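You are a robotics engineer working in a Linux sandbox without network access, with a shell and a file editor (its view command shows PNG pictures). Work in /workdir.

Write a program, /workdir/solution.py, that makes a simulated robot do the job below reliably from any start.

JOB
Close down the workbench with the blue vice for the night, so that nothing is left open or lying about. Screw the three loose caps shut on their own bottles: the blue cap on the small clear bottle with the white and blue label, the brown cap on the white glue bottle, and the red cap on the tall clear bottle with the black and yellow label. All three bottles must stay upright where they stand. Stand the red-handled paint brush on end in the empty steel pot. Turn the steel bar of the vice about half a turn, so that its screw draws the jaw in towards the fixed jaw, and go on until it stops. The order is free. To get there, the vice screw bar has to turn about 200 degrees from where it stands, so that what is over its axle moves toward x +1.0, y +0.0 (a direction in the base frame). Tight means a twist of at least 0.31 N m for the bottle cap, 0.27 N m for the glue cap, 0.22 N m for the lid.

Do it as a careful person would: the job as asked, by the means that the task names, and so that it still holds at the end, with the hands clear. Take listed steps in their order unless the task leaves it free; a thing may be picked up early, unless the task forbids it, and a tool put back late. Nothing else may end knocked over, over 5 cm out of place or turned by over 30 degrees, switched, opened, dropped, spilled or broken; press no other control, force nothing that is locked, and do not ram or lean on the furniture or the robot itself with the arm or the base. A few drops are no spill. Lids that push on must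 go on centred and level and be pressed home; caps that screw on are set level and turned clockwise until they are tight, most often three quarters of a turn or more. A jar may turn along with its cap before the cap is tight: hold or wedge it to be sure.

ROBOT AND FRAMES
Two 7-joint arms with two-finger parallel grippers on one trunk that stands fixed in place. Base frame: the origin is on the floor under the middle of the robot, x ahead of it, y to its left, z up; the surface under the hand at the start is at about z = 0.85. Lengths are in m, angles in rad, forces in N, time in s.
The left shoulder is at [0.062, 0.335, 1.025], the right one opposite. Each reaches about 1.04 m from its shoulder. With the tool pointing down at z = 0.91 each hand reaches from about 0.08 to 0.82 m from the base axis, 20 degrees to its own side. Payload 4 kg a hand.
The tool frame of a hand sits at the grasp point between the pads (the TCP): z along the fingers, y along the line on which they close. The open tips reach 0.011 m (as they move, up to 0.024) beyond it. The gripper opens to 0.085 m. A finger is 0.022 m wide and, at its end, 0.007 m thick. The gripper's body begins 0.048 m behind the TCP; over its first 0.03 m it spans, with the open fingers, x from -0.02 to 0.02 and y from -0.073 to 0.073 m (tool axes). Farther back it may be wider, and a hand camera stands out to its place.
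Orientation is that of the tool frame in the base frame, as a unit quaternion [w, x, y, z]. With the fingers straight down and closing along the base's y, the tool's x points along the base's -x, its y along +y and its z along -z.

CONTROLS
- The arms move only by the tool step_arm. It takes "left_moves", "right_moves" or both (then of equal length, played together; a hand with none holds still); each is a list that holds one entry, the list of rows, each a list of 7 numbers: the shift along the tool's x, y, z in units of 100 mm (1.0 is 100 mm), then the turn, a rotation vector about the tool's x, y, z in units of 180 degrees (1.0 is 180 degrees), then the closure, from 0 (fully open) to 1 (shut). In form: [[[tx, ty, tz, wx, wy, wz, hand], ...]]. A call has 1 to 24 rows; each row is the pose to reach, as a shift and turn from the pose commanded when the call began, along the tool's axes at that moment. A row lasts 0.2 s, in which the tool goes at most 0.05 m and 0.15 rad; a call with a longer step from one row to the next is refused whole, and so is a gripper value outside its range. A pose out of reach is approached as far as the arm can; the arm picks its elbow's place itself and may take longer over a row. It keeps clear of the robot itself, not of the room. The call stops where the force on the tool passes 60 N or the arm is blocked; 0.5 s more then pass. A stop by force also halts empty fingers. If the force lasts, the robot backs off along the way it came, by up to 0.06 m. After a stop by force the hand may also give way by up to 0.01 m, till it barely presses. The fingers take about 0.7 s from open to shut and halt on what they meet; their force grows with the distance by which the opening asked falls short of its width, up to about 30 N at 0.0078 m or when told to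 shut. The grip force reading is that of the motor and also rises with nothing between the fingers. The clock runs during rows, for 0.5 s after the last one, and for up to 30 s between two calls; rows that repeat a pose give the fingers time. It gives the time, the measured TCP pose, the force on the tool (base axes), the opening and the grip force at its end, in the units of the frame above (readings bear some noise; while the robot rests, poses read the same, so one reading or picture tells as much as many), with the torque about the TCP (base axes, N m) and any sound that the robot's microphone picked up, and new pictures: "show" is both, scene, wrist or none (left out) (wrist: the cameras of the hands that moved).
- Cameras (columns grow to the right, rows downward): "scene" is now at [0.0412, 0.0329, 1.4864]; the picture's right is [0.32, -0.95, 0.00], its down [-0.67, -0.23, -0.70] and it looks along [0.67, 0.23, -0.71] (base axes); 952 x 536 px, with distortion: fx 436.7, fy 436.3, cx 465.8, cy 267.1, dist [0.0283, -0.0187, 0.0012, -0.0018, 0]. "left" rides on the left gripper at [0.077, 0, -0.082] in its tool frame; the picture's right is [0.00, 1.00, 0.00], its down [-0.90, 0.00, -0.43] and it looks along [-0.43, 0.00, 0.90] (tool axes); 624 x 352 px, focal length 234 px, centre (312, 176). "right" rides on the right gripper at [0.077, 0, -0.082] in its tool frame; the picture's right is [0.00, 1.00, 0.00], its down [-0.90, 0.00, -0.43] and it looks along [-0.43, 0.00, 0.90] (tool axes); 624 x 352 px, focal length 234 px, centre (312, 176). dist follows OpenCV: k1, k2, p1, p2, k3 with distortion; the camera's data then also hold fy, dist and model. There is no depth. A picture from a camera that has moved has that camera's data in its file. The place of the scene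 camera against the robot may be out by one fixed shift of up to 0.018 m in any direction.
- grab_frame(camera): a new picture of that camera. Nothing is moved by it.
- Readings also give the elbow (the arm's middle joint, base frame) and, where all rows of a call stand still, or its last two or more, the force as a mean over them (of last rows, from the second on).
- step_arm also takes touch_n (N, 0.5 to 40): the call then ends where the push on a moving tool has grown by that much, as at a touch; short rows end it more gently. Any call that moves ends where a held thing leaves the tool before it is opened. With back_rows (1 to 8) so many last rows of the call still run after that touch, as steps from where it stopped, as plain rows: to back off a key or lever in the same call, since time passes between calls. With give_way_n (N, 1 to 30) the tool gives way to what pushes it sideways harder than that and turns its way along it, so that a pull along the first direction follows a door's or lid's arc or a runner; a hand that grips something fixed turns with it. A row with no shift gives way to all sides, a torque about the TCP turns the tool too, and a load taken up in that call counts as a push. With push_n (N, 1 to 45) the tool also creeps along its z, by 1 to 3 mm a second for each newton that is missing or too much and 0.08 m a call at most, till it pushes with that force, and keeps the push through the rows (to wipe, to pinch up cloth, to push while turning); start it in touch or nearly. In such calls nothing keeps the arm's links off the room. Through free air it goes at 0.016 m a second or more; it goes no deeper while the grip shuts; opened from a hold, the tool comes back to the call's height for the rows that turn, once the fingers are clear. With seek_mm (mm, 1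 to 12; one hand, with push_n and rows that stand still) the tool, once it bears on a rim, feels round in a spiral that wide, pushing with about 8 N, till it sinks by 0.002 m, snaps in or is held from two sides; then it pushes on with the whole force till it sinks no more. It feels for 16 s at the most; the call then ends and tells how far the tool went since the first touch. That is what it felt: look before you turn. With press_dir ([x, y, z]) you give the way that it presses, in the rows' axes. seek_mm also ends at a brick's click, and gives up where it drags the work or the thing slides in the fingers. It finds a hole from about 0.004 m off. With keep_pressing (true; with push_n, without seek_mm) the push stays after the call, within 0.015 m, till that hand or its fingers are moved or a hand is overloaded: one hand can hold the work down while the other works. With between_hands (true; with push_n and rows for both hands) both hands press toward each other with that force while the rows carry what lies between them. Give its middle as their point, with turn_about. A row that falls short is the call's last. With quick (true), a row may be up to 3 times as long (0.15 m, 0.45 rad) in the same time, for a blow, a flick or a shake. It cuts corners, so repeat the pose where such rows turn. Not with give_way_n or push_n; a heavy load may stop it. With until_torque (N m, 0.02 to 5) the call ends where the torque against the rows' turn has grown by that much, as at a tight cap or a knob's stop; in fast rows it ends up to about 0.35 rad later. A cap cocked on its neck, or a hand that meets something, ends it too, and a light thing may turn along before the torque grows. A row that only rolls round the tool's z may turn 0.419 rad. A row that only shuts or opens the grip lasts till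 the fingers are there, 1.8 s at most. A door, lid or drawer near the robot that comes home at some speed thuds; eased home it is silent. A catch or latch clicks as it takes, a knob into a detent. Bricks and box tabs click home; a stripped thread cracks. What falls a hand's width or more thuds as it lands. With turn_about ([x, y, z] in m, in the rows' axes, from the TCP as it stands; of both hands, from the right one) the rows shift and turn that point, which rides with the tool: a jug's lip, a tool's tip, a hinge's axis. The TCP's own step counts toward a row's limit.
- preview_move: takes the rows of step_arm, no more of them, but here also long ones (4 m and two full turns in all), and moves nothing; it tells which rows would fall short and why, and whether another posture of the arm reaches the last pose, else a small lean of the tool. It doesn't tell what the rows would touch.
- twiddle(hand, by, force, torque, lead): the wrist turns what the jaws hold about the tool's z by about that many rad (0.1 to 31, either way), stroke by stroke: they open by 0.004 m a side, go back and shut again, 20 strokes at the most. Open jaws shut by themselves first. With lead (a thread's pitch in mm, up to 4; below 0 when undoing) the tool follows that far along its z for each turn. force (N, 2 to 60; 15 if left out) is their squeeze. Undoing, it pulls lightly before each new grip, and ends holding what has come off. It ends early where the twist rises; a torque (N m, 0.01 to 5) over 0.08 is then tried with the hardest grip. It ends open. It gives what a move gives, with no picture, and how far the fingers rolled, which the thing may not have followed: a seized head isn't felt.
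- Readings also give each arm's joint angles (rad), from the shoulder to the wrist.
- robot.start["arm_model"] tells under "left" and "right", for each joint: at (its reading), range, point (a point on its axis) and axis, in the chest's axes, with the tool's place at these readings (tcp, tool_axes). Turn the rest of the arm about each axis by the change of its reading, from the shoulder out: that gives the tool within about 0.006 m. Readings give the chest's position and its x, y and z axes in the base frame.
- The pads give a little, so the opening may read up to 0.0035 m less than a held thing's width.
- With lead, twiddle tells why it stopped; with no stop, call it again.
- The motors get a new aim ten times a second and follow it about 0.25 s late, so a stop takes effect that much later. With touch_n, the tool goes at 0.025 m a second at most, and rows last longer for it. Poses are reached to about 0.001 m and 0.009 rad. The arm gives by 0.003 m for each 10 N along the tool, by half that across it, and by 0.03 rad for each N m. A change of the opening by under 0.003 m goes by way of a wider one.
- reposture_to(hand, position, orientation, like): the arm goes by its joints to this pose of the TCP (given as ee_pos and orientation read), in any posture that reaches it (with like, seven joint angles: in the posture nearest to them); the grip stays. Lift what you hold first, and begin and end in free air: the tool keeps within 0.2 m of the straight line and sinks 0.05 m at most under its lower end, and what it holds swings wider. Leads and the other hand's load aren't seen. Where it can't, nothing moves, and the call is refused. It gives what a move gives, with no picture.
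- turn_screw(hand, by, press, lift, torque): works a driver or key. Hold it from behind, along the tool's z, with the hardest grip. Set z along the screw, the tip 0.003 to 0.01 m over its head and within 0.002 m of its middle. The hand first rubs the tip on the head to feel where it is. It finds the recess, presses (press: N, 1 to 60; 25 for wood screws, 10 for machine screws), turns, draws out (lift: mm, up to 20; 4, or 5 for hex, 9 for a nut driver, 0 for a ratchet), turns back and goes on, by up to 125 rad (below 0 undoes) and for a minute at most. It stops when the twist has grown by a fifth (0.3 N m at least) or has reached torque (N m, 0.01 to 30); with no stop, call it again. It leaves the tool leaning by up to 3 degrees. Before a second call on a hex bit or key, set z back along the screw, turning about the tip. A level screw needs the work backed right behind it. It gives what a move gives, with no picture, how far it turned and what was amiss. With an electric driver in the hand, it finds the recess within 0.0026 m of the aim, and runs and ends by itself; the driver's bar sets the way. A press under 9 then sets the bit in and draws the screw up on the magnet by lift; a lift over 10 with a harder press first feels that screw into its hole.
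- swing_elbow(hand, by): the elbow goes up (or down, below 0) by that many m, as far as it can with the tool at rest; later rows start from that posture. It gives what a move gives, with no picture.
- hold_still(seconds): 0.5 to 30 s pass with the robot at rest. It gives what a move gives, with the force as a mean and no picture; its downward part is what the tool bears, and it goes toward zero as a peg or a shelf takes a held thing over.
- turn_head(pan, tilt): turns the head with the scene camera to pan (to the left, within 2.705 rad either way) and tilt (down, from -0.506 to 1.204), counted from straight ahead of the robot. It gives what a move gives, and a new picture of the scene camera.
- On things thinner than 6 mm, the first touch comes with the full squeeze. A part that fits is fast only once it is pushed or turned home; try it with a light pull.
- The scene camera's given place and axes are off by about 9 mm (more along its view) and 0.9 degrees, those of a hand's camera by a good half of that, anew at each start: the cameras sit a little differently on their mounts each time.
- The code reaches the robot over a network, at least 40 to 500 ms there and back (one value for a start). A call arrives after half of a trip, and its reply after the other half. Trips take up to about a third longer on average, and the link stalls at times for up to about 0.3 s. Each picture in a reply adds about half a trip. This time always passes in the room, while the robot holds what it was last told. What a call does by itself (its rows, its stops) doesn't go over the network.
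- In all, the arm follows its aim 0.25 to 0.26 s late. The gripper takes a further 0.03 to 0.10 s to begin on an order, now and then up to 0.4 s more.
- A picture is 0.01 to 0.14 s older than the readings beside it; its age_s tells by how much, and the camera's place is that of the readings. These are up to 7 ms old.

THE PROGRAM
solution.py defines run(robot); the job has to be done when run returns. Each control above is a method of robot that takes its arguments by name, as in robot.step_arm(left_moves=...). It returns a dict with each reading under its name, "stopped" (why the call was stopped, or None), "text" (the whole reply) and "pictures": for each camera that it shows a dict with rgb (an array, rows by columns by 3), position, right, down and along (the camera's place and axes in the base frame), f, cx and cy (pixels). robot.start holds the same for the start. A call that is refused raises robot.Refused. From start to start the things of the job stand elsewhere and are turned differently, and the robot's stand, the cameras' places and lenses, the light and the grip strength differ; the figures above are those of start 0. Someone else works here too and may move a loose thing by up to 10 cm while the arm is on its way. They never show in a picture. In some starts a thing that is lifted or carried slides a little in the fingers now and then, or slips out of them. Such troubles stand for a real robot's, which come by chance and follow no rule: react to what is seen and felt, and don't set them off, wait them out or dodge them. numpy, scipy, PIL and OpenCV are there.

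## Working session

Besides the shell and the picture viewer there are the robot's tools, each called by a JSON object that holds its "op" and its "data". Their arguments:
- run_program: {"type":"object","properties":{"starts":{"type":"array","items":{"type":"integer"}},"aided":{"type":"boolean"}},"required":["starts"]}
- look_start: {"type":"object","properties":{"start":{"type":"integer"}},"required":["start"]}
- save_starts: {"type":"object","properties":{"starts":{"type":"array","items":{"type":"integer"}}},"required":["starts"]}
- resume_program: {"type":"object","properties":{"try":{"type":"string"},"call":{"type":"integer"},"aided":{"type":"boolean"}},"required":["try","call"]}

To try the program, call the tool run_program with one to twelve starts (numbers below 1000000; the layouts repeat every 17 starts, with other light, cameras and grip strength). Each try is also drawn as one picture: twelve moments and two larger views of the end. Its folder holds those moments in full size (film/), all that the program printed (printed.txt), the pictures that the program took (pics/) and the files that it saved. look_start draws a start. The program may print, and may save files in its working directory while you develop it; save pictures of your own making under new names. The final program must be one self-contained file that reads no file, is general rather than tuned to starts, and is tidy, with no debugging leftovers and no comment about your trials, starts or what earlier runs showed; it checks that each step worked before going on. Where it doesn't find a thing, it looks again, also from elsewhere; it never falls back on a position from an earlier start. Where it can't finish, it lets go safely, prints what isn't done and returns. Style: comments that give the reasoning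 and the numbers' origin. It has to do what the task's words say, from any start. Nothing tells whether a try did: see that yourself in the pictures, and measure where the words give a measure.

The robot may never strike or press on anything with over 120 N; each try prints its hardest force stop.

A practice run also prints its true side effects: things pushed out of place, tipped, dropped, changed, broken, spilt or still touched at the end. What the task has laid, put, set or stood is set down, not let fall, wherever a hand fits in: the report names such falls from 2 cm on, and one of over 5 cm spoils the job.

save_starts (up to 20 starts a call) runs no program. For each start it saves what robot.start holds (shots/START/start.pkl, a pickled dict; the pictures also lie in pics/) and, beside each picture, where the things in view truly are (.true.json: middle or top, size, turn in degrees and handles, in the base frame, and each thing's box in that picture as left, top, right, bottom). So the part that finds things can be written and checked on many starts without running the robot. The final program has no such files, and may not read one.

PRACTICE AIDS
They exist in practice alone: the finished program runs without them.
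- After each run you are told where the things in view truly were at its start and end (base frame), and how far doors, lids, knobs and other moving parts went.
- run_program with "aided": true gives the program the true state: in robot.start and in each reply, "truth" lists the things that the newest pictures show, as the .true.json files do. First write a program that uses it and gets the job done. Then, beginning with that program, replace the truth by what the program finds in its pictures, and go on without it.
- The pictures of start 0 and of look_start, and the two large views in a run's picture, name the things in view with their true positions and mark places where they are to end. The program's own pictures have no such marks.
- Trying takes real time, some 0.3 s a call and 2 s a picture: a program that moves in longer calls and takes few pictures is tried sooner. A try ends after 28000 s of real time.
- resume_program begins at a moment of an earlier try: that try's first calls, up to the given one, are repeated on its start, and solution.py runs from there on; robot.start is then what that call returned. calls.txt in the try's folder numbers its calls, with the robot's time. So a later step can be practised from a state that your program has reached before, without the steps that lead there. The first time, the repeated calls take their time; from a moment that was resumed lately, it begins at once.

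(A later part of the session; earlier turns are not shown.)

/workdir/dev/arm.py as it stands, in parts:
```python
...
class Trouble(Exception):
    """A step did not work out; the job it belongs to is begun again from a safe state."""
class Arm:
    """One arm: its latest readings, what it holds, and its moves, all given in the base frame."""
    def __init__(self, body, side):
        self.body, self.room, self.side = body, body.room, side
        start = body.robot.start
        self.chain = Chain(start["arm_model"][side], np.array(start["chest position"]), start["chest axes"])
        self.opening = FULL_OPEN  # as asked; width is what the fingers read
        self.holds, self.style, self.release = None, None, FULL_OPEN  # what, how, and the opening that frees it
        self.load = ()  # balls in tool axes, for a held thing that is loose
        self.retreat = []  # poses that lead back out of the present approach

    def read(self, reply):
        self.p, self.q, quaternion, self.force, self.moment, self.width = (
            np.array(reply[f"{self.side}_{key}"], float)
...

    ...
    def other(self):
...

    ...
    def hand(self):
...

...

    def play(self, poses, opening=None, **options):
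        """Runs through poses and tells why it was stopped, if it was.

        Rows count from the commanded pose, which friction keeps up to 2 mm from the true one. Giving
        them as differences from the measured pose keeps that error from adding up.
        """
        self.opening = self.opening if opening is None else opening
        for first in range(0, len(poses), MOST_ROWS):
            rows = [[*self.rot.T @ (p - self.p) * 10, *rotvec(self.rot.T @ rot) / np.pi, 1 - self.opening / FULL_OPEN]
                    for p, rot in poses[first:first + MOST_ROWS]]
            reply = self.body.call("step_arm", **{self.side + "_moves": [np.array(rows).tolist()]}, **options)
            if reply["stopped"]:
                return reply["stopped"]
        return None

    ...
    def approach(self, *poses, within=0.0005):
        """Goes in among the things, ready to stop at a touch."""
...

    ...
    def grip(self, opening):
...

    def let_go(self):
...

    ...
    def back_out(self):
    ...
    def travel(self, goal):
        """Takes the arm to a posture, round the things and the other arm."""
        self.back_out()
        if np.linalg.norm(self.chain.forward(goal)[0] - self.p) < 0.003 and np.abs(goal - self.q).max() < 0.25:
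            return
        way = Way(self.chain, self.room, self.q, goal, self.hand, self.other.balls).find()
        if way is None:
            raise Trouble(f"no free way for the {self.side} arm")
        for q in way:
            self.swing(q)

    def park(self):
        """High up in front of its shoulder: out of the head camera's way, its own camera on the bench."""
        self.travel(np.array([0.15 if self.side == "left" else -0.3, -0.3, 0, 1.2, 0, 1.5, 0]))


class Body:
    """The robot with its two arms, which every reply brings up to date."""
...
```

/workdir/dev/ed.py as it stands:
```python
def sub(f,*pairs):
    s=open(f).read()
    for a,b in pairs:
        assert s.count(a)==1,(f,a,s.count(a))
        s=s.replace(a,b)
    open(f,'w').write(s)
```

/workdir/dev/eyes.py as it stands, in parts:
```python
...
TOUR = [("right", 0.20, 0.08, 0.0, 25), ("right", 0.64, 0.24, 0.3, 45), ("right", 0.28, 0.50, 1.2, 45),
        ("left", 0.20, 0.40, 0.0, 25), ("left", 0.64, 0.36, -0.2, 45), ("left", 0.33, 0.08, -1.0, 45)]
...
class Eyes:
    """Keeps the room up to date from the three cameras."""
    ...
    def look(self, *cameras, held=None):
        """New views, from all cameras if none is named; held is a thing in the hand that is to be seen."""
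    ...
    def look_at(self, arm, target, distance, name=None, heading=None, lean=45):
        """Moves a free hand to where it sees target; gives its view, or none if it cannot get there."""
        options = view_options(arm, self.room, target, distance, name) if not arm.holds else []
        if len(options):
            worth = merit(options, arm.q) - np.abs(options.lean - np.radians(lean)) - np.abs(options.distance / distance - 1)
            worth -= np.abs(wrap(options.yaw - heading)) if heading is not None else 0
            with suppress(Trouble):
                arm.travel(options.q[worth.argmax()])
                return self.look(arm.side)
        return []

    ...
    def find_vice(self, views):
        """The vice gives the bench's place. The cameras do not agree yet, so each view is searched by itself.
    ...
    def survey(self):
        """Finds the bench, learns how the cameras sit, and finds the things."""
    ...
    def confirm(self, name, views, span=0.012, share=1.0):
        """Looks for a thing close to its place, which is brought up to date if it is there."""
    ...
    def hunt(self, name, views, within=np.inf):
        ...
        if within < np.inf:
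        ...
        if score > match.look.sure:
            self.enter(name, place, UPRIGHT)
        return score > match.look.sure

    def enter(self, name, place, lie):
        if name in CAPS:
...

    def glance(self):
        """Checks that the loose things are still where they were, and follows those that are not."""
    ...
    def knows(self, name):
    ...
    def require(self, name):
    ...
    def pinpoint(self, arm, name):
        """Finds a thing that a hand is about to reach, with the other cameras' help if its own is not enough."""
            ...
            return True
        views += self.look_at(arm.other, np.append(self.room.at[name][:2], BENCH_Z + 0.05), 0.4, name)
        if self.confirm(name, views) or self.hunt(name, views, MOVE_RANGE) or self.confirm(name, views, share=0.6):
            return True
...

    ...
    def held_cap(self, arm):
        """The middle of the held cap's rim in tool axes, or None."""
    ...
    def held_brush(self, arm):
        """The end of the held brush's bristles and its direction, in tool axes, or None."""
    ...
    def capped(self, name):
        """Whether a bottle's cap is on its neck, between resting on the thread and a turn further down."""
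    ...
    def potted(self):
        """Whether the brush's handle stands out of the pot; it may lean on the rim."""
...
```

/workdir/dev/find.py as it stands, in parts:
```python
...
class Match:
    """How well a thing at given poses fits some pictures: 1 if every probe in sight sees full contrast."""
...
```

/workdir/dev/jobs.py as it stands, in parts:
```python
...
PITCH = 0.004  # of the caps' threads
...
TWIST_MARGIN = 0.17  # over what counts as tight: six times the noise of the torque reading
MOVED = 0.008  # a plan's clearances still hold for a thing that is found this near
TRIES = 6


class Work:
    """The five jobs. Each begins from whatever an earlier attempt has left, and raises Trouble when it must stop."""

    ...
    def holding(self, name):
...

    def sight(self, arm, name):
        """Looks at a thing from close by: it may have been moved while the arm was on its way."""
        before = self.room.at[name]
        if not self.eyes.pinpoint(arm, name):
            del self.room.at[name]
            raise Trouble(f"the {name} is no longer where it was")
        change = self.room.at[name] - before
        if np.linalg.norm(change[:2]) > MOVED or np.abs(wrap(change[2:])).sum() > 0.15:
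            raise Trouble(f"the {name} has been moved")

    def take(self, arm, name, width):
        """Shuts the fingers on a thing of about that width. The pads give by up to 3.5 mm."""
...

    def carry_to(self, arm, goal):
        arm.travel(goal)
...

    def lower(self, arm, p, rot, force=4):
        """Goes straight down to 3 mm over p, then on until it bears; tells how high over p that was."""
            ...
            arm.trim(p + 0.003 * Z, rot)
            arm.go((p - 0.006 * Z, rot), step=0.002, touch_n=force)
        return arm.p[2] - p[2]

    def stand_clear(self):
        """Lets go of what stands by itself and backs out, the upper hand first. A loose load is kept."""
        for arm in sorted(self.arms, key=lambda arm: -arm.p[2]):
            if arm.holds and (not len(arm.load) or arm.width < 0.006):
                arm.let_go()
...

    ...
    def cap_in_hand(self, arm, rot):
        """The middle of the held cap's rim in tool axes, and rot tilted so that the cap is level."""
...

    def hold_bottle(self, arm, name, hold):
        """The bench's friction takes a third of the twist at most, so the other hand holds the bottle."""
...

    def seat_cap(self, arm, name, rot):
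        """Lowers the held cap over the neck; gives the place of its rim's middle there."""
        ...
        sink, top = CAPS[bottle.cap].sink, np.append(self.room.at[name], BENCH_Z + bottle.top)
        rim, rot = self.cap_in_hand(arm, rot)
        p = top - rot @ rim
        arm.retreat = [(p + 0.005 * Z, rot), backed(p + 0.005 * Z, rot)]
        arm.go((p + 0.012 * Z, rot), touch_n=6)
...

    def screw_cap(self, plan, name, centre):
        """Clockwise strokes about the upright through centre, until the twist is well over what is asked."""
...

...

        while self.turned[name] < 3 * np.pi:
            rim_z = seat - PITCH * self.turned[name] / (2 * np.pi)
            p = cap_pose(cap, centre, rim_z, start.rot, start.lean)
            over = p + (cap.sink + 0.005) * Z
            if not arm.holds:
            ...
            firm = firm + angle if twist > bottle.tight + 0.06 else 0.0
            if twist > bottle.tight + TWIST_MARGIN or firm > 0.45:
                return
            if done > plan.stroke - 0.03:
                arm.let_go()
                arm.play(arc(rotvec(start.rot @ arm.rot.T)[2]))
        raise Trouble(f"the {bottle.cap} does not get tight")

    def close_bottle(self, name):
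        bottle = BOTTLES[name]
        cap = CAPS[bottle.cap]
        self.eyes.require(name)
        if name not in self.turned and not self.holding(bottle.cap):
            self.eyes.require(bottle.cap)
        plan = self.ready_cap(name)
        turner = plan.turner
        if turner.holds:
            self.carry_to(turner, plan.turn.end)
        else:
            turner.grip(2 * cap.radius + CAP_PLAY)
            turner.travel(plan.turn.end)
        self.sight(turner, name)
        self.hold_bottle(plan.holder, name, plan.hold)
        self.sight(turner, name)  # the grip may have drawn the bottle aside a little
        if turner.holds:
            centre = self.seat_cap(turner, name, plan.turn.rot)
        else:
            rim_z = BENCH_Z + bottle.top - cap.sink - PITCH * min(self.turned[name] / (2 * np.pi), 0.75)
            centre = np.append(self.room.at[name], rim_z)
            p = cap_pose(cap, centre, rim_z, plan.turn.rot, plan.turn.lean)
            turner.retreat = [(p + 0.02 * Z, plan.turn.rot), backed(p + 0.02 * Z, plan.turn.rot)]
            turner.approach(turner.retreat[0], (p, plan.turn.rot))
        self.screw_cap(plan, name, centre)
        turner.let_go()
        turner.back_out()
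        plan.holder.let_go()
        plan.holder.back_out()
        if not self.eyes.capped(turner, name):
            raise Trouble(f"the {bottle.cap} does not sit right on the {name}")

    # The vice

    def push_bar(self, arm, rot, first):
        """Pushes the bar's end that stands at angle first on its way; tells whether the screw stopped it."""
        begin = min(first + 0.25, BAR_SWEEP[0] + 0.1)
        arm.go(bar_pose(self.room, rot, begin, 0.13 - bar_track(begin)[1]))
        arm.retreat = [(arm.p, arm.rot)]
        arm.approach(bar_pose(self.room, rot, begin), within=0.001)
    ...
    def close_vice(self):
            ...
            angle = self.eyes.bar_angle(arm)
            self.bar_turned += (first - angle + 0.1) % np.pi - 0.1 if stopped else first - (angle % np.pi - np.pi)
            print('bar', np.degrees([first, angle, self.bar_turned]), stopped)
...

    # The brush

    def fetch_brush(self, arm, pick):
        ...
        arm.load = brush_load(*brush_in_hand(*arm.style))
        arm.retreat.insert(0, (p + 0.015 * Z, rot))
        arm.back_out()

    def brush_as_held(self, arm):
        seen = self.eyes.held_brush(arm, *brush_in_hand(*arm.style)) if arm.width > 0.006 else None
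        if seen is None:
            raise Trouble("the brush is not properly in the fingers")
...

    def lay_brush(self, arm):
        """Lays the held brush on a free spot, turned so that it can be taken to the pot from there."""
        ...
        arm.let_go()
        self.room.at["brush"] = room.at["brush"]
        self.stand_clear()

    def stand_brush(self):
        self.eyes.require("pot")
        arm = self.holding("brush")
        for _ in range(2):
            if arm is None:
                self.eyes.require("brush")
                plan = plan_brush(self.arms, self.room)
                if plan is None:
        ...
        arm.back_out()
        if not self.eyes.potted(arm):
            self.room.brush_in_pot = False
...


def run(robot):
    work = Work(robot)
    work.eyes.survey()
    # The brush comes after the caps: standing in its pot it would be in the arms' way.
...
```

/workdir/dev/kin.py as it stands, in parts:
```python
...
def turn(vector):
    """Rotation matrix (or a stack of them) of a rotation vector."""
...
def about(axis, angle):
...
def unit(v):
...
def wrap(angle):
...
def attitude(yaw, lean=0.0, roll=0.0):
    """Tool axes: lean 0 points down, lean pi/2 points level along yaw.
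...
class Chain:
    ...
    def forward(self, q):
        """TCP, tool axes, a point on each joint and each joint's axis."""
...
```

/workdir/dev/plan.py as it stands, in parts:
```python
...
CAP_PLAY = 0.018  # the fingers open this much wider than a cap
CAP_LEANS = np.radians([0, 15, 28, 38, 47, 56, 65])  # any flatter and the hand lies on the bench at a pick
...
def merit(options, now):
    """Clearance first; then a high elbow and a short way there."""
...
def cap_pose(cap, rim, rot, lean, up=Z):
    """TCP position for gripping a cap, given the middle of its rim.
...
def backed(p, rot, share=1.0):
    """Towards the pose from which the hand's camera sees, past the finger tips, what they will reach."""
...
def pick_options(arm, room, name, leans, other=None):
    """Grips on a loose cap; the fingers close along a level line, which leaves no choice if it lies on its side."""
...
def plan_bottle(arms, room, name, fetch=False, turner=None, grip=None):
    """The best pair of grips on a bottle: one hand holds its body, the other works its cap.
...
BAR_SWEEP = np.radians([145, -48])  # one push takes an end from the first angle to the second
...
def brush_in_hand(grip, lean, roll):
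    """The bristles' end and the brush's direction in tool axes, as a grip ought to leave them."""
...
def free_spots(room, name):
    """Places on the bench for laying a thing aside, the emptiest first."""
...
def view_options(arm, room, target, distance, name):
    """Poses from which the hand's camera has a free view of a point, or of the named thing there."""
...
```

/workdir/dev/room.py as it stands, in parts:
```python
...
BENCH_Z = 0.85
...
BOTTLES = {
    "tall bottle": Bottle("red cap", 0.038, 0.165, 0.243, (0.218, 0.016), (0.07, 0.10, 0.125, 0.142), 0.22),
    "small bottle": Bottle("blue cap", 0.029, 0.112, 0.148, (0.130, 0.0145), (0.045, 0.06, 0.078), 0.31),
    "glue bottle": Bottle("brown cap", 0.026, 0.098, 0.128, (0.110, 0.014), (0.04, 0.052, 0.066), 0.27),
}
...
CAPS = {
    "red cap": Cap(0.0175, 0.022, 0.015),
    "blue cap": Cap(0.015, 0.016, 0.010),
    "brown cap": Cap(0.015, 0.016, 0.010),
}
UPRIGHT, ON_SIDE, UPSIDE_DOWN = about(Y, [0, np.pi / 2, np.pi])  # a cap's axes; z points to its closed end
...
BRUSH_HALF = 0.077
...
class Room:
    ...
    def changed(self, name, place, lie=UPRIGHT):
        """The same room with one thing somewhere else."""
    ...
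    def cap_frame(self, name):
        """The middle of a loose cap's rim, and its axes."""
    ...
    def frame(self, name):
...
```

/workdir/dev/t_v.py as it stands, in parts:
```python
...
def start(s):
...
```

```bash
cd /workdir/dev; python3 - <<'E'
from ed import sub
sub('arm.py',
('''        self.retreat = []  # poses that lead back out of the present approach
''','''        self.retreat = []  # poses that lead back out of the present approach
        # At home it is high up in front of its shoulder: out of the head camera's way, its own camera on the bench.
        self.home = np.array([0.15 if side == "left" else -0.3, -0.3, 0, 1.2, 0, 1.5, 0])
'''),
('''        """High up in front of its shoulder: out of the head camera's way, its own camera on the bench."""
        self.travel(np.array([0.15 if self.side == "left" else -0.3, -0.3, 0, 1.2, 0, 1.5, 0]))
''','''        self.travel(self.home)
'''),
('''        if np.linalg.norm(self.chain.forward(goal)[0] - self.p) < 0.003 and np.abs(goal - self.q).max() < 0.25:
            return
''','''        if self.is_at(goal):
            return
'''),
('''    def play(self''','''    def is_at(self, q):
        return np.linalg.norm(self.chain.forward(q)[0] - self.p) < 0.005 and np.abs(q - self.q).max() < 0.25

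    def play(self'''))
sub('eyes.py',
('''        views += self.look_at(arm.other, np.append(self.room.at[name][:2], BENCH_Z + 0.05), 0.4, name)
''','''        if arm.other.is_at(arm.other.home):
            views += self.look_at(arm.other, np.append(self.room.at[name][:2], BENCH_Z + 0.05), 0.4, name)
            arm.other.park()
'''),
('''        """Moves a free hand to where it sees target; gives its view, or none if it cannot get there."""
        options = view_options(arm, self.room, target, distance, name) if not arm.holds else []
''','''        """Moves a free hand to where it sees target; gives its view, or none if it cannot get there."""
        options = view_options(arm, self.room, target, distance, name)
'''))
s=open('jobs.py').read()
def between(a,b,new):
    global s
    i=s.index(a); j=s.index(b,i) if b else len(s)
    s=s[:i]+new+s[j:]
between('TRIES = 6','class Work','''TRIES = 8


class Moved(Trouble):
    """A thing is somewhere else than planned; what the hands hold is still good."""


''')
between('    def sight(','    def take(','''    def sight(self, arm, name):
        """Looks at a thing from close by: it may have been moved while the arm was on its way."""
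        place, lie = self.room.at[name], self.room.lie.get(name, UPRIGHT)
        if not self.eyes.pinpoint(arm, name):
            raise Moved(f"the {name} is no longer where it was")
        change = self.room.at[name] - place
        turned = np.abs(wrap(change[2:])).sum() + np.linalg.norm((self.room.lie.get(name, lie) - lie)[:, 2])
        if np.linalg.norm(change[:2]) > MOVED or turned > 0.15:
            raise Moved(f"the {name} is not quite as it was seen before")

''')
between('    def carry_to(','    def lower(','''    def check_grip(self, arm):
        if arm.width < EMPTY:
            raise Trouble(f"the {arm.holds} has slipped out of the fingers")

    def carry_to(self, arm, goal):
        self.check_grip(arm)
        arm.travel(goal)
        self.check_grip(arm)

''')
s=s.replace('''step=0.002, touch_n=force)
        return arm.p[2] - p[2]''','''step=0.002, touch_n=force)
        self.check_grip(arm)
        return arm.p[2] - p[2]''')
s=s.replace('MOVED = 0.008','EMPTY = 0.006  # fingers that are shut further hold nothing\nMOVED = 0.008').replace('or arm.width < 0.006):','or arm.width < EMPTY):')
between('    # Caps\n','    def hold_bottle(','''    def empty_hands(self):
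        self.stand_clear()
        for arm in self.arms:
            if arm.holds == "brush":
                self.lay_brush(arm)
            elif arm.holds:
                self.lay_cap(arm)

    # Caps

    def fetch_cap(self, arm, name, pick):
        cap = CAPS[name]
        arm.grip(2 * cap.radius + CAP_PLAY)
        arm.travel(pick.end)
        for share in (0.35, 0.0):
            self.sight(arm, name)
            rim, axes = self.room.cap_frame(name)
            rot = axes @ attitude(pick.yaw, pick.lean, pick.roll)
            p = cap_pose(cap, rim, rot, pick.lean, axes[:, 2])
            arm.retreat = [backed(p, rot)]
            arm.approach(backed(p, rot, share), within=0.0005 + 0.004 * share)
        self.take(arm, name, 2 * cap.radius)
        del self.room.at[name]
        middle = (rim + cap.height / 2 * axes[:, 2] - arm.p) @ arm.rot
        arm.load, arm.style = [(*middle, cap.radius + 0.003)], (pick.lean, pick.roll)
        arm.retreat.insert(0, (p + 0.008 * Z, rot))
        arm.back_out()
        self.check_grip(arm)

    def lay_cap(self, arm, plan=None):
        """Sets the held cap down on a free spot, from which it can be picked up again, as the plan has it if there is one.

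        A cap that is held from its open end can only be laid on its side.
        """
        name, (lean, roll) = arm.holds, arm.style
        lies = [UPRIGHT] if lean < np.pi / 2 else about(Z, np.arange(8) * np.pi / 4) @ ON_SIDE
        for spot, lie in product(free_spots(self.room, name)[:25], lies):
            room = self.room.changed(name, spot, lie)
            lays = pick_options(arm, room, name, [lean], arm.other.balls)
            lays = lays[(lays.roll == roll) & (lays.gap > 0.01)]
            if len(lays):
                picks = pick_options(plan.turner if plan else arm, room, name, [plan.turn.lean] if plan else CAP_LEANS)
                if ((picks.gap > 0.01) & (picks.roll == (plan.turn.roll if plan else picks.roll))).any():
                    break
        else:
            raise Trouble(f"there is no free spot for the {name}")
        lay = lays[merit(lays, arm.q).argmax()]
        self.carry_to(arm, lay.end)
        arm.retreat = [backed(lay.p, lay.rot)]
        if self.lower(arm, lay.p, lay.rot) > 0.014:  # no cap can have slid that far and still be held
            raise Trouble(f"the {name} met something above the bench")
        arm.let_go()
        self.eyes.enter(name, spot, lie)
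        self.stand_clear()

    def move_cap(self, name, plan=None):
        """Picks a cap up in the easiest way and lays it on a free spot, a quarter turn nearer to upright if it is not.

        The hand does that turn by picking with about 45 degrees of lean, and laying with as much the other way.
        """
        best = max(np.arccos(self.room.lie[name][2, 2]) - np.pi / 4, 0.0)
        leans, found = np.append(CAP_LEANS, np.pi - CAP_LEANS[2:]), []
        for arm in self.arms:
            picks = pick_options(arm, self.room, name, leans, arm.other.balls)
            found += [(worth, arm, picks[k]) for k, worth in enumerate(merit(picks, arm.q) - np.abs(picks.lean - best))]
        if not found:
            raise Trouble(f"the {name} cannot be reached")
        _, arm, pick = max(found, key=lambda entry: entry[0])
        self.fetch_cap(arm, name, pick)
        self.lay_cap(arm, plan)

    def ready_cap(self, name):
        """Plans the two grips on a bottle and, unless its cap sits on it already, gets that in hand."""
        cap = BOTTLES[name].cap
        turner = self.holding(cap)
        if turner:
            plan = plan_bottle(self.arms, self.room, name, turner=turner, grip=turner.style)
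            if plan:
                return plan
            self.lay_cap(turner)
        loose = name not in self.turned
        while loose and self.room.lie[cap][2, 2] < 0.5:
            self.move_cap(cap)
        plan = plan_bottle(self.arms, self.room, name, fetch=loose)
        if plan is None and loose:
            # The cap lies too near something for the lean that its bottle calls for: move it first.
            plan = plan_bottle(self.arms, self.room, name)
            if plan:
                self.move_cap(cap, plan)
                plan = plan_bottle(self.arms, self.room, name, fetch=True)
        if plan is None:
            raise Trouble(f"no pair of grips reaches the {name} and its cap")
        if loose:
            picks = pick_options(plan.turner, self.room, cap, [plan.turn.lean], plan.holder.balls)
            picks = picks[picks.roll == plan.turn.roll]
            if not len(picks):
                raise Trouble(f"the {cap} cannot be reached")
            worth = merit(picks, plan.turner.q) - 0.08 * travel(picks.end, plan.turn.end)
            self.fetch_cap(plan.turner, cap, picks[worth.argmax()])
        return plan

''')
s=s.replace('''        rim, rot = self.cap_in_hand(arm, rot)
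        p = top - rot @ rim
''','''        self.check_grip(arm)
        rim = self.eyes.held_cap(arm)
        if rim is None:
            raise Trouble(f"the {bottle.cap} is not properly in the fingers")
        p = top - rot @ rim
''')
s=s.replace('''            rim_z = seat - PITCH * self.turned[name] / (2 * np.pi)
            p = cap_pose(cap, centre, rim_z, start.rot, start.lean)
''','''            rim = np.append(centre[:2], seat - PITCH * self.turned[name] / (2 * np.pi))
            p = cap_pose(cap, rim, start.rot, start.lean)
''')
s=s.replace('''            if twist > bottle.tight + TWIST_MARGIN or firm > 0.45:
                return
''','''            if twist > bottle.tight + TWIST_MARGIN or firm > 0.45:
                if self.turned[name] < np.pi:
                    raise Trouble(f"the {bottle.cap} jams after {np.degrees(self.turned[name]):.0f} degrees")
                return
''')
between('    def close_bottle(','    # The vice','''    def close_bottle(self, name):
        bottle = BOTTLES[name]
        cap = CAPS[bottle.cap]
        self.eyes.require(name)
        if not self.holding(bottle.cap):
            # After a mishap the cap may be on the neck or off it, whatever was meant.
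            if not self.eyes.knows(bottle.cap) and self.eyes.capped(name):
                self.turned.setdefault(name, 0.0)
                self.room.at.pop(bottle.cap, None)
            else:
                self.eyes.require(bottle.cap)
                self.turned.pop(name, None)
        plan = self.ready_cap(name)
        turner = plan.turner
        if turner.holds:
            self.carry_to(turner, plan.turn.end)
        else:
            turner.grip(2 * cap.radius + CAP_PLAY)
            turner.travel(plan.turn.end)
        self.sight(turner, name)
        self.hold_bottle(plan.holder, name, plan.hold)
        # The grip may have drawn the bottle aside a little. That shows best from above, if the cap is not in the way.
        self.eyes.confirm(name, self.eyes.look(turner.side), span=0.004)
        if turner.holds:
            centre = self.seat_cap(turner, name, plan.turn.rot)
        else:
            sunk = cap.sink + PITCH * min(self.turned[name] / (2 * np.pi), 0.75)
            centre = np.append(self.room.at[name], BENCH_Z + bottle.top - sunk)
            p = cap_pose(cap, centre, plan.turn.rot, plan.turn.lean)
            turner.retreat = [(p + 0.02 * Z, plan.turn.rot), backed(p + 0.02 * Z, plan.turn.rot)]
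            turner.approach(turner.retreat[0], (p, plan.turn.rot))
        self.screw_cap(plan, name, centre)
        for arm in (turner, plan.holder):
            arm.let_go()
            arm.back_out()
        if not self.eyes.capped(name):
            raise Trouble(f"the {bottle.cap} does not sit right on the {name}")

''')
between('''            self.bar_turned += (first''','    # The brush','''            gain = (first - angle + 0.15) % np.pi - 0.15
            if not stopped and gain < first - BAR_SWEEP[1] - 2.8:
                gain += np.pi  # a whole sweep is a little more than half a turn
            self.bar_turned += gain
            # The stop is due after about 200 degrees. One that comes sooner must hold against a second push.
            if stopped and self.bar_turned > np.radians(150 if gain < 0.1 else 190):
                return
        raise Trouble(f"the bar has turned {np.degrees(self.bar_turned):.0f} degrees without coming to its stop")

''')
s=s.replace('''        arm.retreat.insert(0, (p + 0.015 * Z, rot))
        arm.back_out()
''','''        arm.retreat.insert(0, (p + 0.015 * Z, rot))
        arm.back_out()
''')
s=s.replace('''        seen = self.eyes.held_brush(arm, *brush_in_hand(*arm.style)) if arm.width > 0.006 else None
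''','''        self.check_grip(arm)
        seen = self.eyes.held_brush(arm)
''')
s=s.replace('''        self.room.at["brush"] = room.at["brush"]
''','''        self.eyes.enter("brush", room.at["brush"])
''')
s=s.replace('''        arm = self.holding("brush")
        for _ in range(2):''','''        arm = self.holding("brush")
        if arm is None and not self.eyes.knows("brush") and self.eyes.potted():
            self.room.brush_in_pot = True
            return
        for _ in range(2):''')
s=s.replace('self.eyes.potted(arm)','self.eyes.potted()')
between('\n\ndef run(robot)',None,'''
    def attempt(self, label, job):
        """Tries a job until it is done; tells whether it is."""
        keep = False
        for _ in range(TRIES):
            try:
                self.stand_clear() if keep else self.empty_hands()
                self.eyes.glance()
                job()
                print(f"Done: {label}.")
                return True
            except Trouble as trouble:
                print(f"While {label}: {trouble}.")
                keep = isinstance(trouble, Moved)
                if isinstance(trouble, Missing):
                    break
        return False


def run(robot):
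    work = Work(robot)
    # The brush comes after the caps: standing in its pot it would be in the arms' way.
    jobs = {f"closing the {name}": partial(work.close_bottle, name) for name in reversed(BOTTLES)}
    jobs.update({"standing the brush in the pot": work.stand_brush, "closing the vice": work.close_vice})
    try:
        work.eyes.survey()
        for _ in range(2):  # what fails gets a second round, when the others are out of its way
            jobs = {label: job for label, job in jobs.items() if not work.attempt(label, job)}
    except Trouble as trouble:
        print(f"Cannot begin: {trouble}.")
    for _ in range(3):
        with suppress(Trouble):
            work.empty_hands()
            break
    print("Not done: " + ", ".join(jobs) + "." if jobs else "All five jobs are done.")
''')
open('jobs.py','w').write(s)
sub('eyes.py',('def enter(self, name, place, lie):','def enter(self, name, place, lie=UPRIGHT):'),('self.enter(name, place, UPRIGHT)','self.enter(name, place)'))
E
cat > dbg.py <<'E'
import time as _time, pickle as _pickle
np.set_printoptions(precision=4,suppress=True,linewidth=170)
TNAMES={'alcohol bottle':'small bottle','round glue bottle':'glue bottle','sugar soap bottle':'tall bottle','brush pot':'pot','glue cap':'brown cap','bottle cap':'blue cap','lid':'red cap','wood stain tin':'tin','spray can':'spray can','paint brush':'brush','vice screw bar':'vice'}
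_log=open('log.txt','w'); _T={}; _N=[0]; _tag=['start']
def _p(*a,**k): print(*a,**k,file=_log,flush=True)
_print=print
def print(*a,**k):
    _print(*a,**k)
    if 'file' not in k: _print(*a,file=_log,flush=True)
def desc(b):
    if b is None: return 'NONE'
    dg=lambda a:int(round(np.degrees(wrap(a))))
    return f"sc {b.score:.1f} turn {b.turner.side} yaw {dg(b.turn.yaw)} lean {dg(b.turn.lean)} roll {dg(b.turn.roll)} stroke {dg(b.stroke)} gap {b.gap*1000:.0f} | hold yaw {dg(b.hold.yaw)} lean {dg(b.hold.lean)} roll {dg(b.hold.roll)} h {b.hold.height} in {b.hold.inset} gap {b.hold.gap*1000:.0f}"
def _trace(cls,names,tag=False):
    for n in names:
        def mk(f,n):
            def g(self,*a,**k):
                t=_time.time(); words=[x for x in a if isinstance(x,str)]
                if tag: _tag.append(' '.join([n]+words))
                try: r=f(self,*a,**k)
                except Trouble as e:
                    _p(f'  !{n}: {e}'); raise
                finally:
                    if tag: _tag.pop()
                b=self.body; arm=next((x for x in (self,*a) if isinstance(x,Arm)),None)
                _p(f"  {n} {words} t={b.reply['time_s']} real={_time.time()-t:.0f} v{_N[0]-1}",*( (arm.side,arm.p,'w',arm.width) if arm else ()),desc(r) if n=='ready_cap' else len(r) if isinstance(r,list) else r)
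                return r
            return g
        setattr(cls,n,mk(getattr(cls,n),n))
_trace(Work,['lower','fetch_cap','lay_cap','ready_cap','hold_bottle','seat_cap','screw_cap','push_bar','fetch_brush','lay_brush'])
_trace(Eyes,['survey','tour','look_at','glance','pinpoint','held_cap','held_brush','capped','potted','bar_angle'],True)
_note=Body.note
def _n(self,reply):
    r=_note(self,reply)
    if reply.get('stopped'): _p('    stop:',reply['time_s'],reply['stopped'][:110],[(a.force) for a in self.arms])
    extra=[l for l in reply['text'].split('\n') if not l.startswith(('left_','right_','chest','head','time','right joints','left joints','stopped'))]
    if extra and any(extra): _p('    text:',reply['time_s'],' | '.join(extra)[:260])
    return r
Body.note=_n
_tw=Arm.twist
_last=[None]
def _t(self,c):
    r=_tw(self,c)
    if _last[0]!=self.body.reply['time_s']: _p(f'[{r:.2f}]',end='')
    _last[0]=self.body.reply['time_s']; return r
Arm.twist=_t
_views=Eyes.views
def _place(n,t):
    if n=='vice': return np.array([*t['centre'][:2],np.arctan2(t['axis'][0],-t['axis'][1])])
    return np.array([*t['centre'][:2],np.radians(t['yaw'])]) if n=='brush' else np.array(t['centre'][:2])
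def _v(self,reply,held=None):
    for t in reply.get('truth') or []:
        n=TNAMES.get(t['name'])
        if n is None or (n=='red cap' and t['size'][0]>.05): continue
        if n in _T and n in self.room.at and n!='vice' and np.linalg.norm(_place(n,t)[:2]-_place(n,_T[n])[:2])>.004 and np.linalg.norm(_place(n,t)[:2]-self.room.at[n][:2])>.004:
            _p('   MOVED',n,_place(n,_T[n]),_place(n,t),'t',self.body.reply['time_s'],[a.p for a in self.body.arms])
        _T[n]=t
    rec=dict(tag=_tag[-1],pictures=reply['pictures'],truth=reply.get('truth'),reply={k:v for k,v in self.body.reply.items() if k not in('pictures','truth')},holds=[a.holds for a in self.body.arms],
             at=dict(self.room.at),lie=dict(self.room.lie),cams={k:(c.mount,c.wood) for k,c in self.cameras.items()},styles=[a.style for a in self.body.arms],loads=[a.load for a in self.body.arms])
    _pickle.dump(rec,open(f'v{_N[0]:03d}.pkl','wb')); _N[0]+=1
    return _views(self,reply,held)
Eyes.views=_v
_search=search; _S=[]
def search(match,*a,**k):
    r=_search(match,*a,**k); _S.append(f'{r[1]:.2f}'); return r
def _fit(n):
    f=getattr(Eyes,n)
    def g(self,name,views,*a,**k):
        _S.clear(); r=f(self,name,views,*a,**k)
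        err=(wrap(self.room.at[name]-_place(name,_T[name]))*1000).round(1) if name in _T and name in self.room.at else ''
        if n=='hunt' or _tag[-1]!='glance' or not r or (len(err) and np.abs(err[:2]).max()>2.5): _p(f'      {n} {name} {len(views)}v s={"/".join(_S)} {r} err {err}',*(['lie',self.room.lie[name][:,2],'true tilt',_T.get(name,{}).get('tilt')] if name in CAPS and (self.room.lie[name][2,2]<.5 or _T.get(name,{}).get('tilt',0)>20) else []))
        return r
    setattr(Eyes,n,g)
_fit('confirm'); _fit('hunt')
_cal=calibrate
def calibrate(views,room):
    r=_cal(views,room); _p('  calibrate',r,[(c.mount*1000).round(1) for c in dict.fromkeys(v.camera for v in views)]); return r
_ih=Eyes.in_hand
def _i(self,arm,cams,origin,axes,*a):
    _S.clear(); r=_ih(self,arm,cams,origin,axes,*a); t=_T.get(arm.holds); out=''
    if r and t:
        c=(np.array(t['centre'])-arm.p)@arm.rot
        if arm.holds=='brush': d=unit(c-(np.array(t['handles'][0])-arm.p)@arm.rot); out=((r[0]+r[1]@(BRUSH_HALF,0,.006)-(c+BRUSH_HALF*d))@r[1]*1000).round(1)
        else: out=((r[0]+r[1][:,2]*CAPS[arm.holds].height/2-c)*1000).round(1),t['tilt']
    _p('      in_hand',_S,r and ((r[0]-origin)*1000).round(1),'err',out); return r
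Eyes.in_hand=_i
_ms=Match.score
def _m(self,*a):
    r=_ms(self,*a)
    if _tag[-1].startswith(('capped','bar_angle')): _p(f'      score {r.max():.2f}')
    return r
Match.score=_m
_po=Eyes.potted
def _pt(self):
    _S.clear(); r=_po(self); _p('      potted',_S); return r
Eyes.potted=_pt
E
python3 build.py kin room plan arm cam find eyes jobs dbg
cat > t_tour.py <<'E'
from t_v import *
from eyes import *
for s in list(range(17)):
    d,room,body,T,views=start(s); E=Eyes(body); t=time.time(); E.find_vice(E.views(d)); t=time.time()-t
    o,A=room.frame('vice'); out=[]
    for a in body.arms: a.q=a.home; a.p,a.rot=a.chain.forward(a.q)[:2]
    for side,u,v,h,lean in TOUR:
        arm=body.arms[side=='right']; O=view_options(arm,room,o+A@(u,v,0),.53,None)
        if not len(O): out.append('none'); continue
        w=merit(O,arm.q)-np.abs(O.lean-np.radians(lean))-np.abs(O.distance/.53-1)-np.abs(wrap(O.yaw-room.at['vice'][2]-h)); b=O[w.argmax()]
        out.append(f"{wrap(b.yaw-room.at['vice'][2]):4.1f} {np.degrees(b.lean):.0f} {b.distance:.2f} z{b.p[2]:.2f}")
    print(s,(wrap(room.at['vice']-place('vice',T['vice']))*1000).round(),f'{t:.1f}s',' | '.join(out))
E
OMP_NUM_THREADS=1 python3 t_tour.py
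```

```text
0 [-12. -16.   3.] 0.4s  0.0 25 0.53 z1.26 |  0.4 45 0.53 z1.19 |  1.2 45 0.53 z1.19 |  0.1 25 0.53 z1.26 | -0.2 45 0.53 z1.19 | -1.0 45 0.53 z1.19
1 [-3.  3. -2.] 0.4s  0.1 25 0.53 z1.26 |  0.4 45 0.53 z1.19 |  1.2 45 0.53 z1.19 | -0.1 25 0.53 z1.26 | -0.1 45 0.53 z1.19 | -0.9 45 0.53 z1.19
2 [-3. -3. 13.] 0.4s  0.1 25 0.53 z1.26 |  0.4 45 0.53 z1.19 |  1.2 45 0.53 z1.19 | -0.2 25 0.53 z1.26 | -0.1 45 0.53 z1.19 | -0.9 45 0.53 z1.19
3 [-4. -8. -5.] 0.4s  0.1 25 0.53 z1.26 |  0.4 45 0.53 z1.19 |  1.2 45 0.53 z1.19 | -0.2 25 0.53 z1.26 | -0.1 45 0.53 z1.19 | -0.9 45 0.53 z1.19
4 [ -6.  -2. -14.] 0.4s  0.1 25 0.53 z1.26 |  0.4 45 0.53 z1.19 |  1.2 45 0.53 z1.19 | -0.1 25 0.53 z1.26 | -0.1 45 0.53 z1.19 | -0.9 45 0.53 z1.19
5 [-2.  6.  7.] 0.4s  0.2 25 0.53 z1.26 |  0.4 45 0.53 z1.19 |  1.2 45 0.53 z1.19 | -0.0 25 0.53 z1.26 | -0.1 45 0.53 z1.19 | -0.8 45 0.53 z1.19
6 [-6. -0.  9.] 0.4s -0.2 25 0.53 z1.26 |  0.5 45 0.53 z1.19 |  1.2 45 0.53 z1.19 | -0.1 25 0.53 z1.26 | -0.1 45 0.53 z1.19 | -0.9 45 0.53 z1.19
7 [10.  6. 17.] 0.4s  0.1 25 0.53 z1.26 |  0.4 45 0.53 z1.19 |  1.2 45 0.53 z1.19 | -0.1 25 0.53 z1.26 | -0.1 45 0.53 z1.19 | -0.9 45 0.53 z1.19
8 [10.  4.  2.] 0.4s  0.1 25 0.53 z1.26 |  0.4 45 0.53 z1.19 |  1.2 45 0.53 z1.19 |  0.1 25 0.53 z1.26 | none | -0.7 45 0.53 z1.19
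9 [ 8. -1.  2.] 0.4s  0.0 25 0.53 z1.26 |  0.4 45 0.53 z1.19 |  1.2 45 0.53 z1.19 |  0.1 25 0.53 z1.26 | -0.2 45 0.53 z1.19 | -0.9 45 0.53 z1.19
10 [24. 10.  6.] 0.4s  0.2 25 0.53 z1.26 |  0.5 45 0.53 z1.19 |  1.2 45 0.53 z1.19 | -0.0 25 0.53 z1.26 | -0.1 45 0.53 z1.19 | -0.8 45 0.53 z1.19
11 [ 11. -12.   2.] 0.4s  0.1 25 0.53 z1.26 |  0.4 45 0.53 z1.19 |  1.1 45 0.53 z1.19 | -0.2 25 0.53 z1.26 | -0.1 45 0.53 z1.19 | -0.9 45 0.53 z1.19
12 [ 4. -1.  7.] 0.4s  0.1 25 0.53 z1.26 |  0.4 45 0.53 z1.19 |  1.2 45 0.53 z1.19 | -0.2 25 0.53 z1.26 | -0.1 45 0.53 z1.19 | -0.9 45 0.53 z1.19
13 [ -4. -11.  12.] 0.4s  0.2 25 0.53 z1.26 |  0.4 45 0.53 z1.19 |  1.2 45 0.53 z1.19 | -0.1 25 0.53 z1.26 | -0.1 45 0.53 z1.19 | -0.9 45 0.53 z1.19
14 [-2. -6. 11.] 0.4s  0.1 25 0.53 z1.26 |  0.4 45 0.53 z1.19 |  1.2 45 0.53 z1.19 | -0.2 25 0.53 z1.26 | -0.1 45 0.53 z1.19 | -0.9 45 0.53 z1.19
15 [ 2. -7. -7.] 0.4s  0.1 25 0.53 z1.26 |  0.4 45 0.53 z1.19 |  1.2 45 0.53 z1.19 | -0.2 25 0.53 z1.26 | -0.1 45 0.53 z1.19 | -0.9 45 0.53 z1.19
16 [ 3. -7.  2.] 0.4s  0.0 25 0.53 z1.26 |  0.4 45 0.53 z1.19 |  1.2 45 0.53 z1.19 |  0.1 25 0.53 z1.26 | -0.2 45 0.53 z1.19 | -1.0 45 0.53 z1.19
```

{"op": "run_program", "data": {"starts": [19,22], "aided": true}}

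```text
start 19: the program ran to its end; ended at 2243 s after 1043 calls; force stops 0; side effects: none; picture: runs/013_start19/film.png
truly, at the start (base frame, m): alcohol bottle middle [0.503, 0.249, 0.924], turned 59.0 degrees; round glue bottle middle [0.269, 0.291, 0.914], turned 0.0 degrees; sugar soap bottle middle [0.737, 0.246, 0.971], turned -110.0 degrees; paint brush middle [0.571, 0.011, 0.856], turned -153.0 degrees; brush pot middle [0.838, 0.204, 0.89], turned 82.0 degrees; vice screw bar middle [0.38, -0.149, 0.896], turned to 200.0 degrees (shut 0.0, open 200.0); vice jaw middle [0.38, -0.074, 0.92], slid to 0.0033 (shut 0.0, open 0.08); wood stain tin middle [0.45, 0.425, 0.909], turned -10.0 degrees; glue cap middle [0.413, 0.12, 0.858], turned -90.0 degrees; bottle cap middle [0.503, 0.12, 0.858], turned -90.0 degrees; lid middle [0.593, 0.12, 0.861], turned -90.0 degrees
truly, at the end (base frame, m): alcohol bottle middle [0.505, 0.248, 0.924], turned 57.0 degrees; round glue bottle middle [0.269, 0.291, 0.914], turned 0.0 degrees; sugar soap bottle middle [0.738, 0.247, 0.971], turned -110.0 degrees; paint brush middle [0.84, 0.204, 0.931], turned 64.0 degrees; brush pot middle [0.838, 0.204, 0.89], turned 82.0 degrees; foam model stand middle [1.564, -1.463, 0.943], turned -90.0 degrees; vice screw bar middle [0.38, -0.145, 0.896], turned to -0.0 degrees (shut 0.0, open 200.0); glue cap middle [0.269, 0.291, 0.974], turned 20.0 degrees
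truly, parts that move: vice screw bar turns from 0 (shut) to 200 (open) degrees: 200 at the start, -0 to 200 on the way, -0 at the end; vice jaw slides from 0 (shut) to 80 (open) mm: 3.3 at the start, 0 to 3.3 on the way, 0 at the end; left side bench drawer slides from 0 (shut) to 385 (open) mm: 0 at the start, 0 to 0 on the way, 0 at the end
Done: closing the glue bottle.
While closing the small bottle: the blue cap has slipped out of the fingers.
While closing the small bottle: the blue cap did not go over the neck.
While closing the small bottle: the blue cap did not go over the neck.
While closing the small bottle: the blue cap did not go over the neck.
While closing the small bottle: the blue cap did not go over the neck.
While closing the small bottle: the blue cap did not go over the neck.
While closing the small bottle: the blue cap did not go over the neck.
While closing the small bottle: the blue cap did not go over the neck.
Done: closing the tall bottle.
Done: standing the brush in the pot.
Done: closing the vice.
While closing the small bottle: the blue cap did not go over the neck.
While closing the small bottle: the blue cap did not go over the neck.
While closing the small bottle: the blue cap did not go over the neck.
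While closing the small bottle: the blue cap did not go over the neck.
While closing the small bottle: the blue cap did not go over the neck.
While closing the small bottle: the blue cap did not go over the neck.
While closing the small bottle: the blue cap did not go over the neck.
While closing the small bottle: the blue cap did not go over the neck.
Not done: closing the small bottle.

start 22: the program ran to its end; ended at 933 s after 492 calls; force stops 0; side effects: none; picture: runs/013_start22/film.png
truly, at the start (base frame, m): alcohol bottle middle [0.702, 0.417, 0.924], turned 120.0 degrees; round glue bottle middle [0.555, 0.351, 0.914], turned 122.0 degrees; sugar soap bottle middle [0.853, 0.314, 0.971], turned -146.0 degrees; paint brush middle [0.566, 0.116, 0.856], turned 7.0 degrees; brush pot middle [0.723, 0.014, 0.89], turned -14.0 degrees; vice screw bar middle [0.43, -0.099, 0.896], turned to 200.0 degrees (shut 0.0, open 200.0); vice jaw middle [0.43, -0.024, 0.92], slid to 0.0033 (shut 0.0, open 0.08); wood stain tin middle [0.5, 0.475, 0.909], turned -10.0 degrees; glue cap middle [0.56, 0.263, 0.858], turned -90.0 degrees
truly, at the end (base frame, m): alcohol bottle middle [0.702, 0.418, 0.924], turned 119.0 degrees; round glue bottle middle [0.556, 0.351, 0.914], turned 121.0 degrees; sugar soap bottle middle [0.854, 0.315, 0.971], turned -145.0 degrees; paint brush middle [0.723, -0.004, 0.924], turned 91.0 degrees; brush pot middle [0.723, 0.014, 0.89], turned -14.0 degrees; foam model stand middle [1.614, -1.413, 0.943], turned -90.0 degrees; vice screw bar middle [0.43, -0.095, 0.896], turned to -0.0 degrees (shut 0.0, open 200.0)
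truly, parts that move: vice screw bar turns from 0 (shut) to 200 (open) degrees: 200 at the start, -0 to 200 on the way, -0 at the end; vice jaw slides from 0 (shut) to 80 (open) mm: 3.3 at the start, -0 to 3.3 on the way, -0 at the end; left side bench drawer slides from 0 (shut) to 385 (open) mm: 0 at the start, 0 to 0 on the way, 0 at the end
Done: closing the glue bottle.
Done: closing the small bottle.
While closing the tall bottle: the right arm cannot swing there: it found no way there; nothing moved.
While closing the tall bottle: the left arm cannot swing there: it found no way there; nothing moved.
While closing the tall bottle: the left arm cannot swing there: it found no way there; nothing moved.
While closing the tall bottle: the left arm cannot swing there: it found no way there; nothing moved.
While closing the tall bottle: the left arm cannot swing there: it found no way there; nothing moved.
While closing the tall bottle: the left arm cannot swing there: it found no way there; nothing moved.
Done: closing the tall bottle.
Done: standing the brush in the pot.
Done: closing the vice.
All five jobs are done.
```

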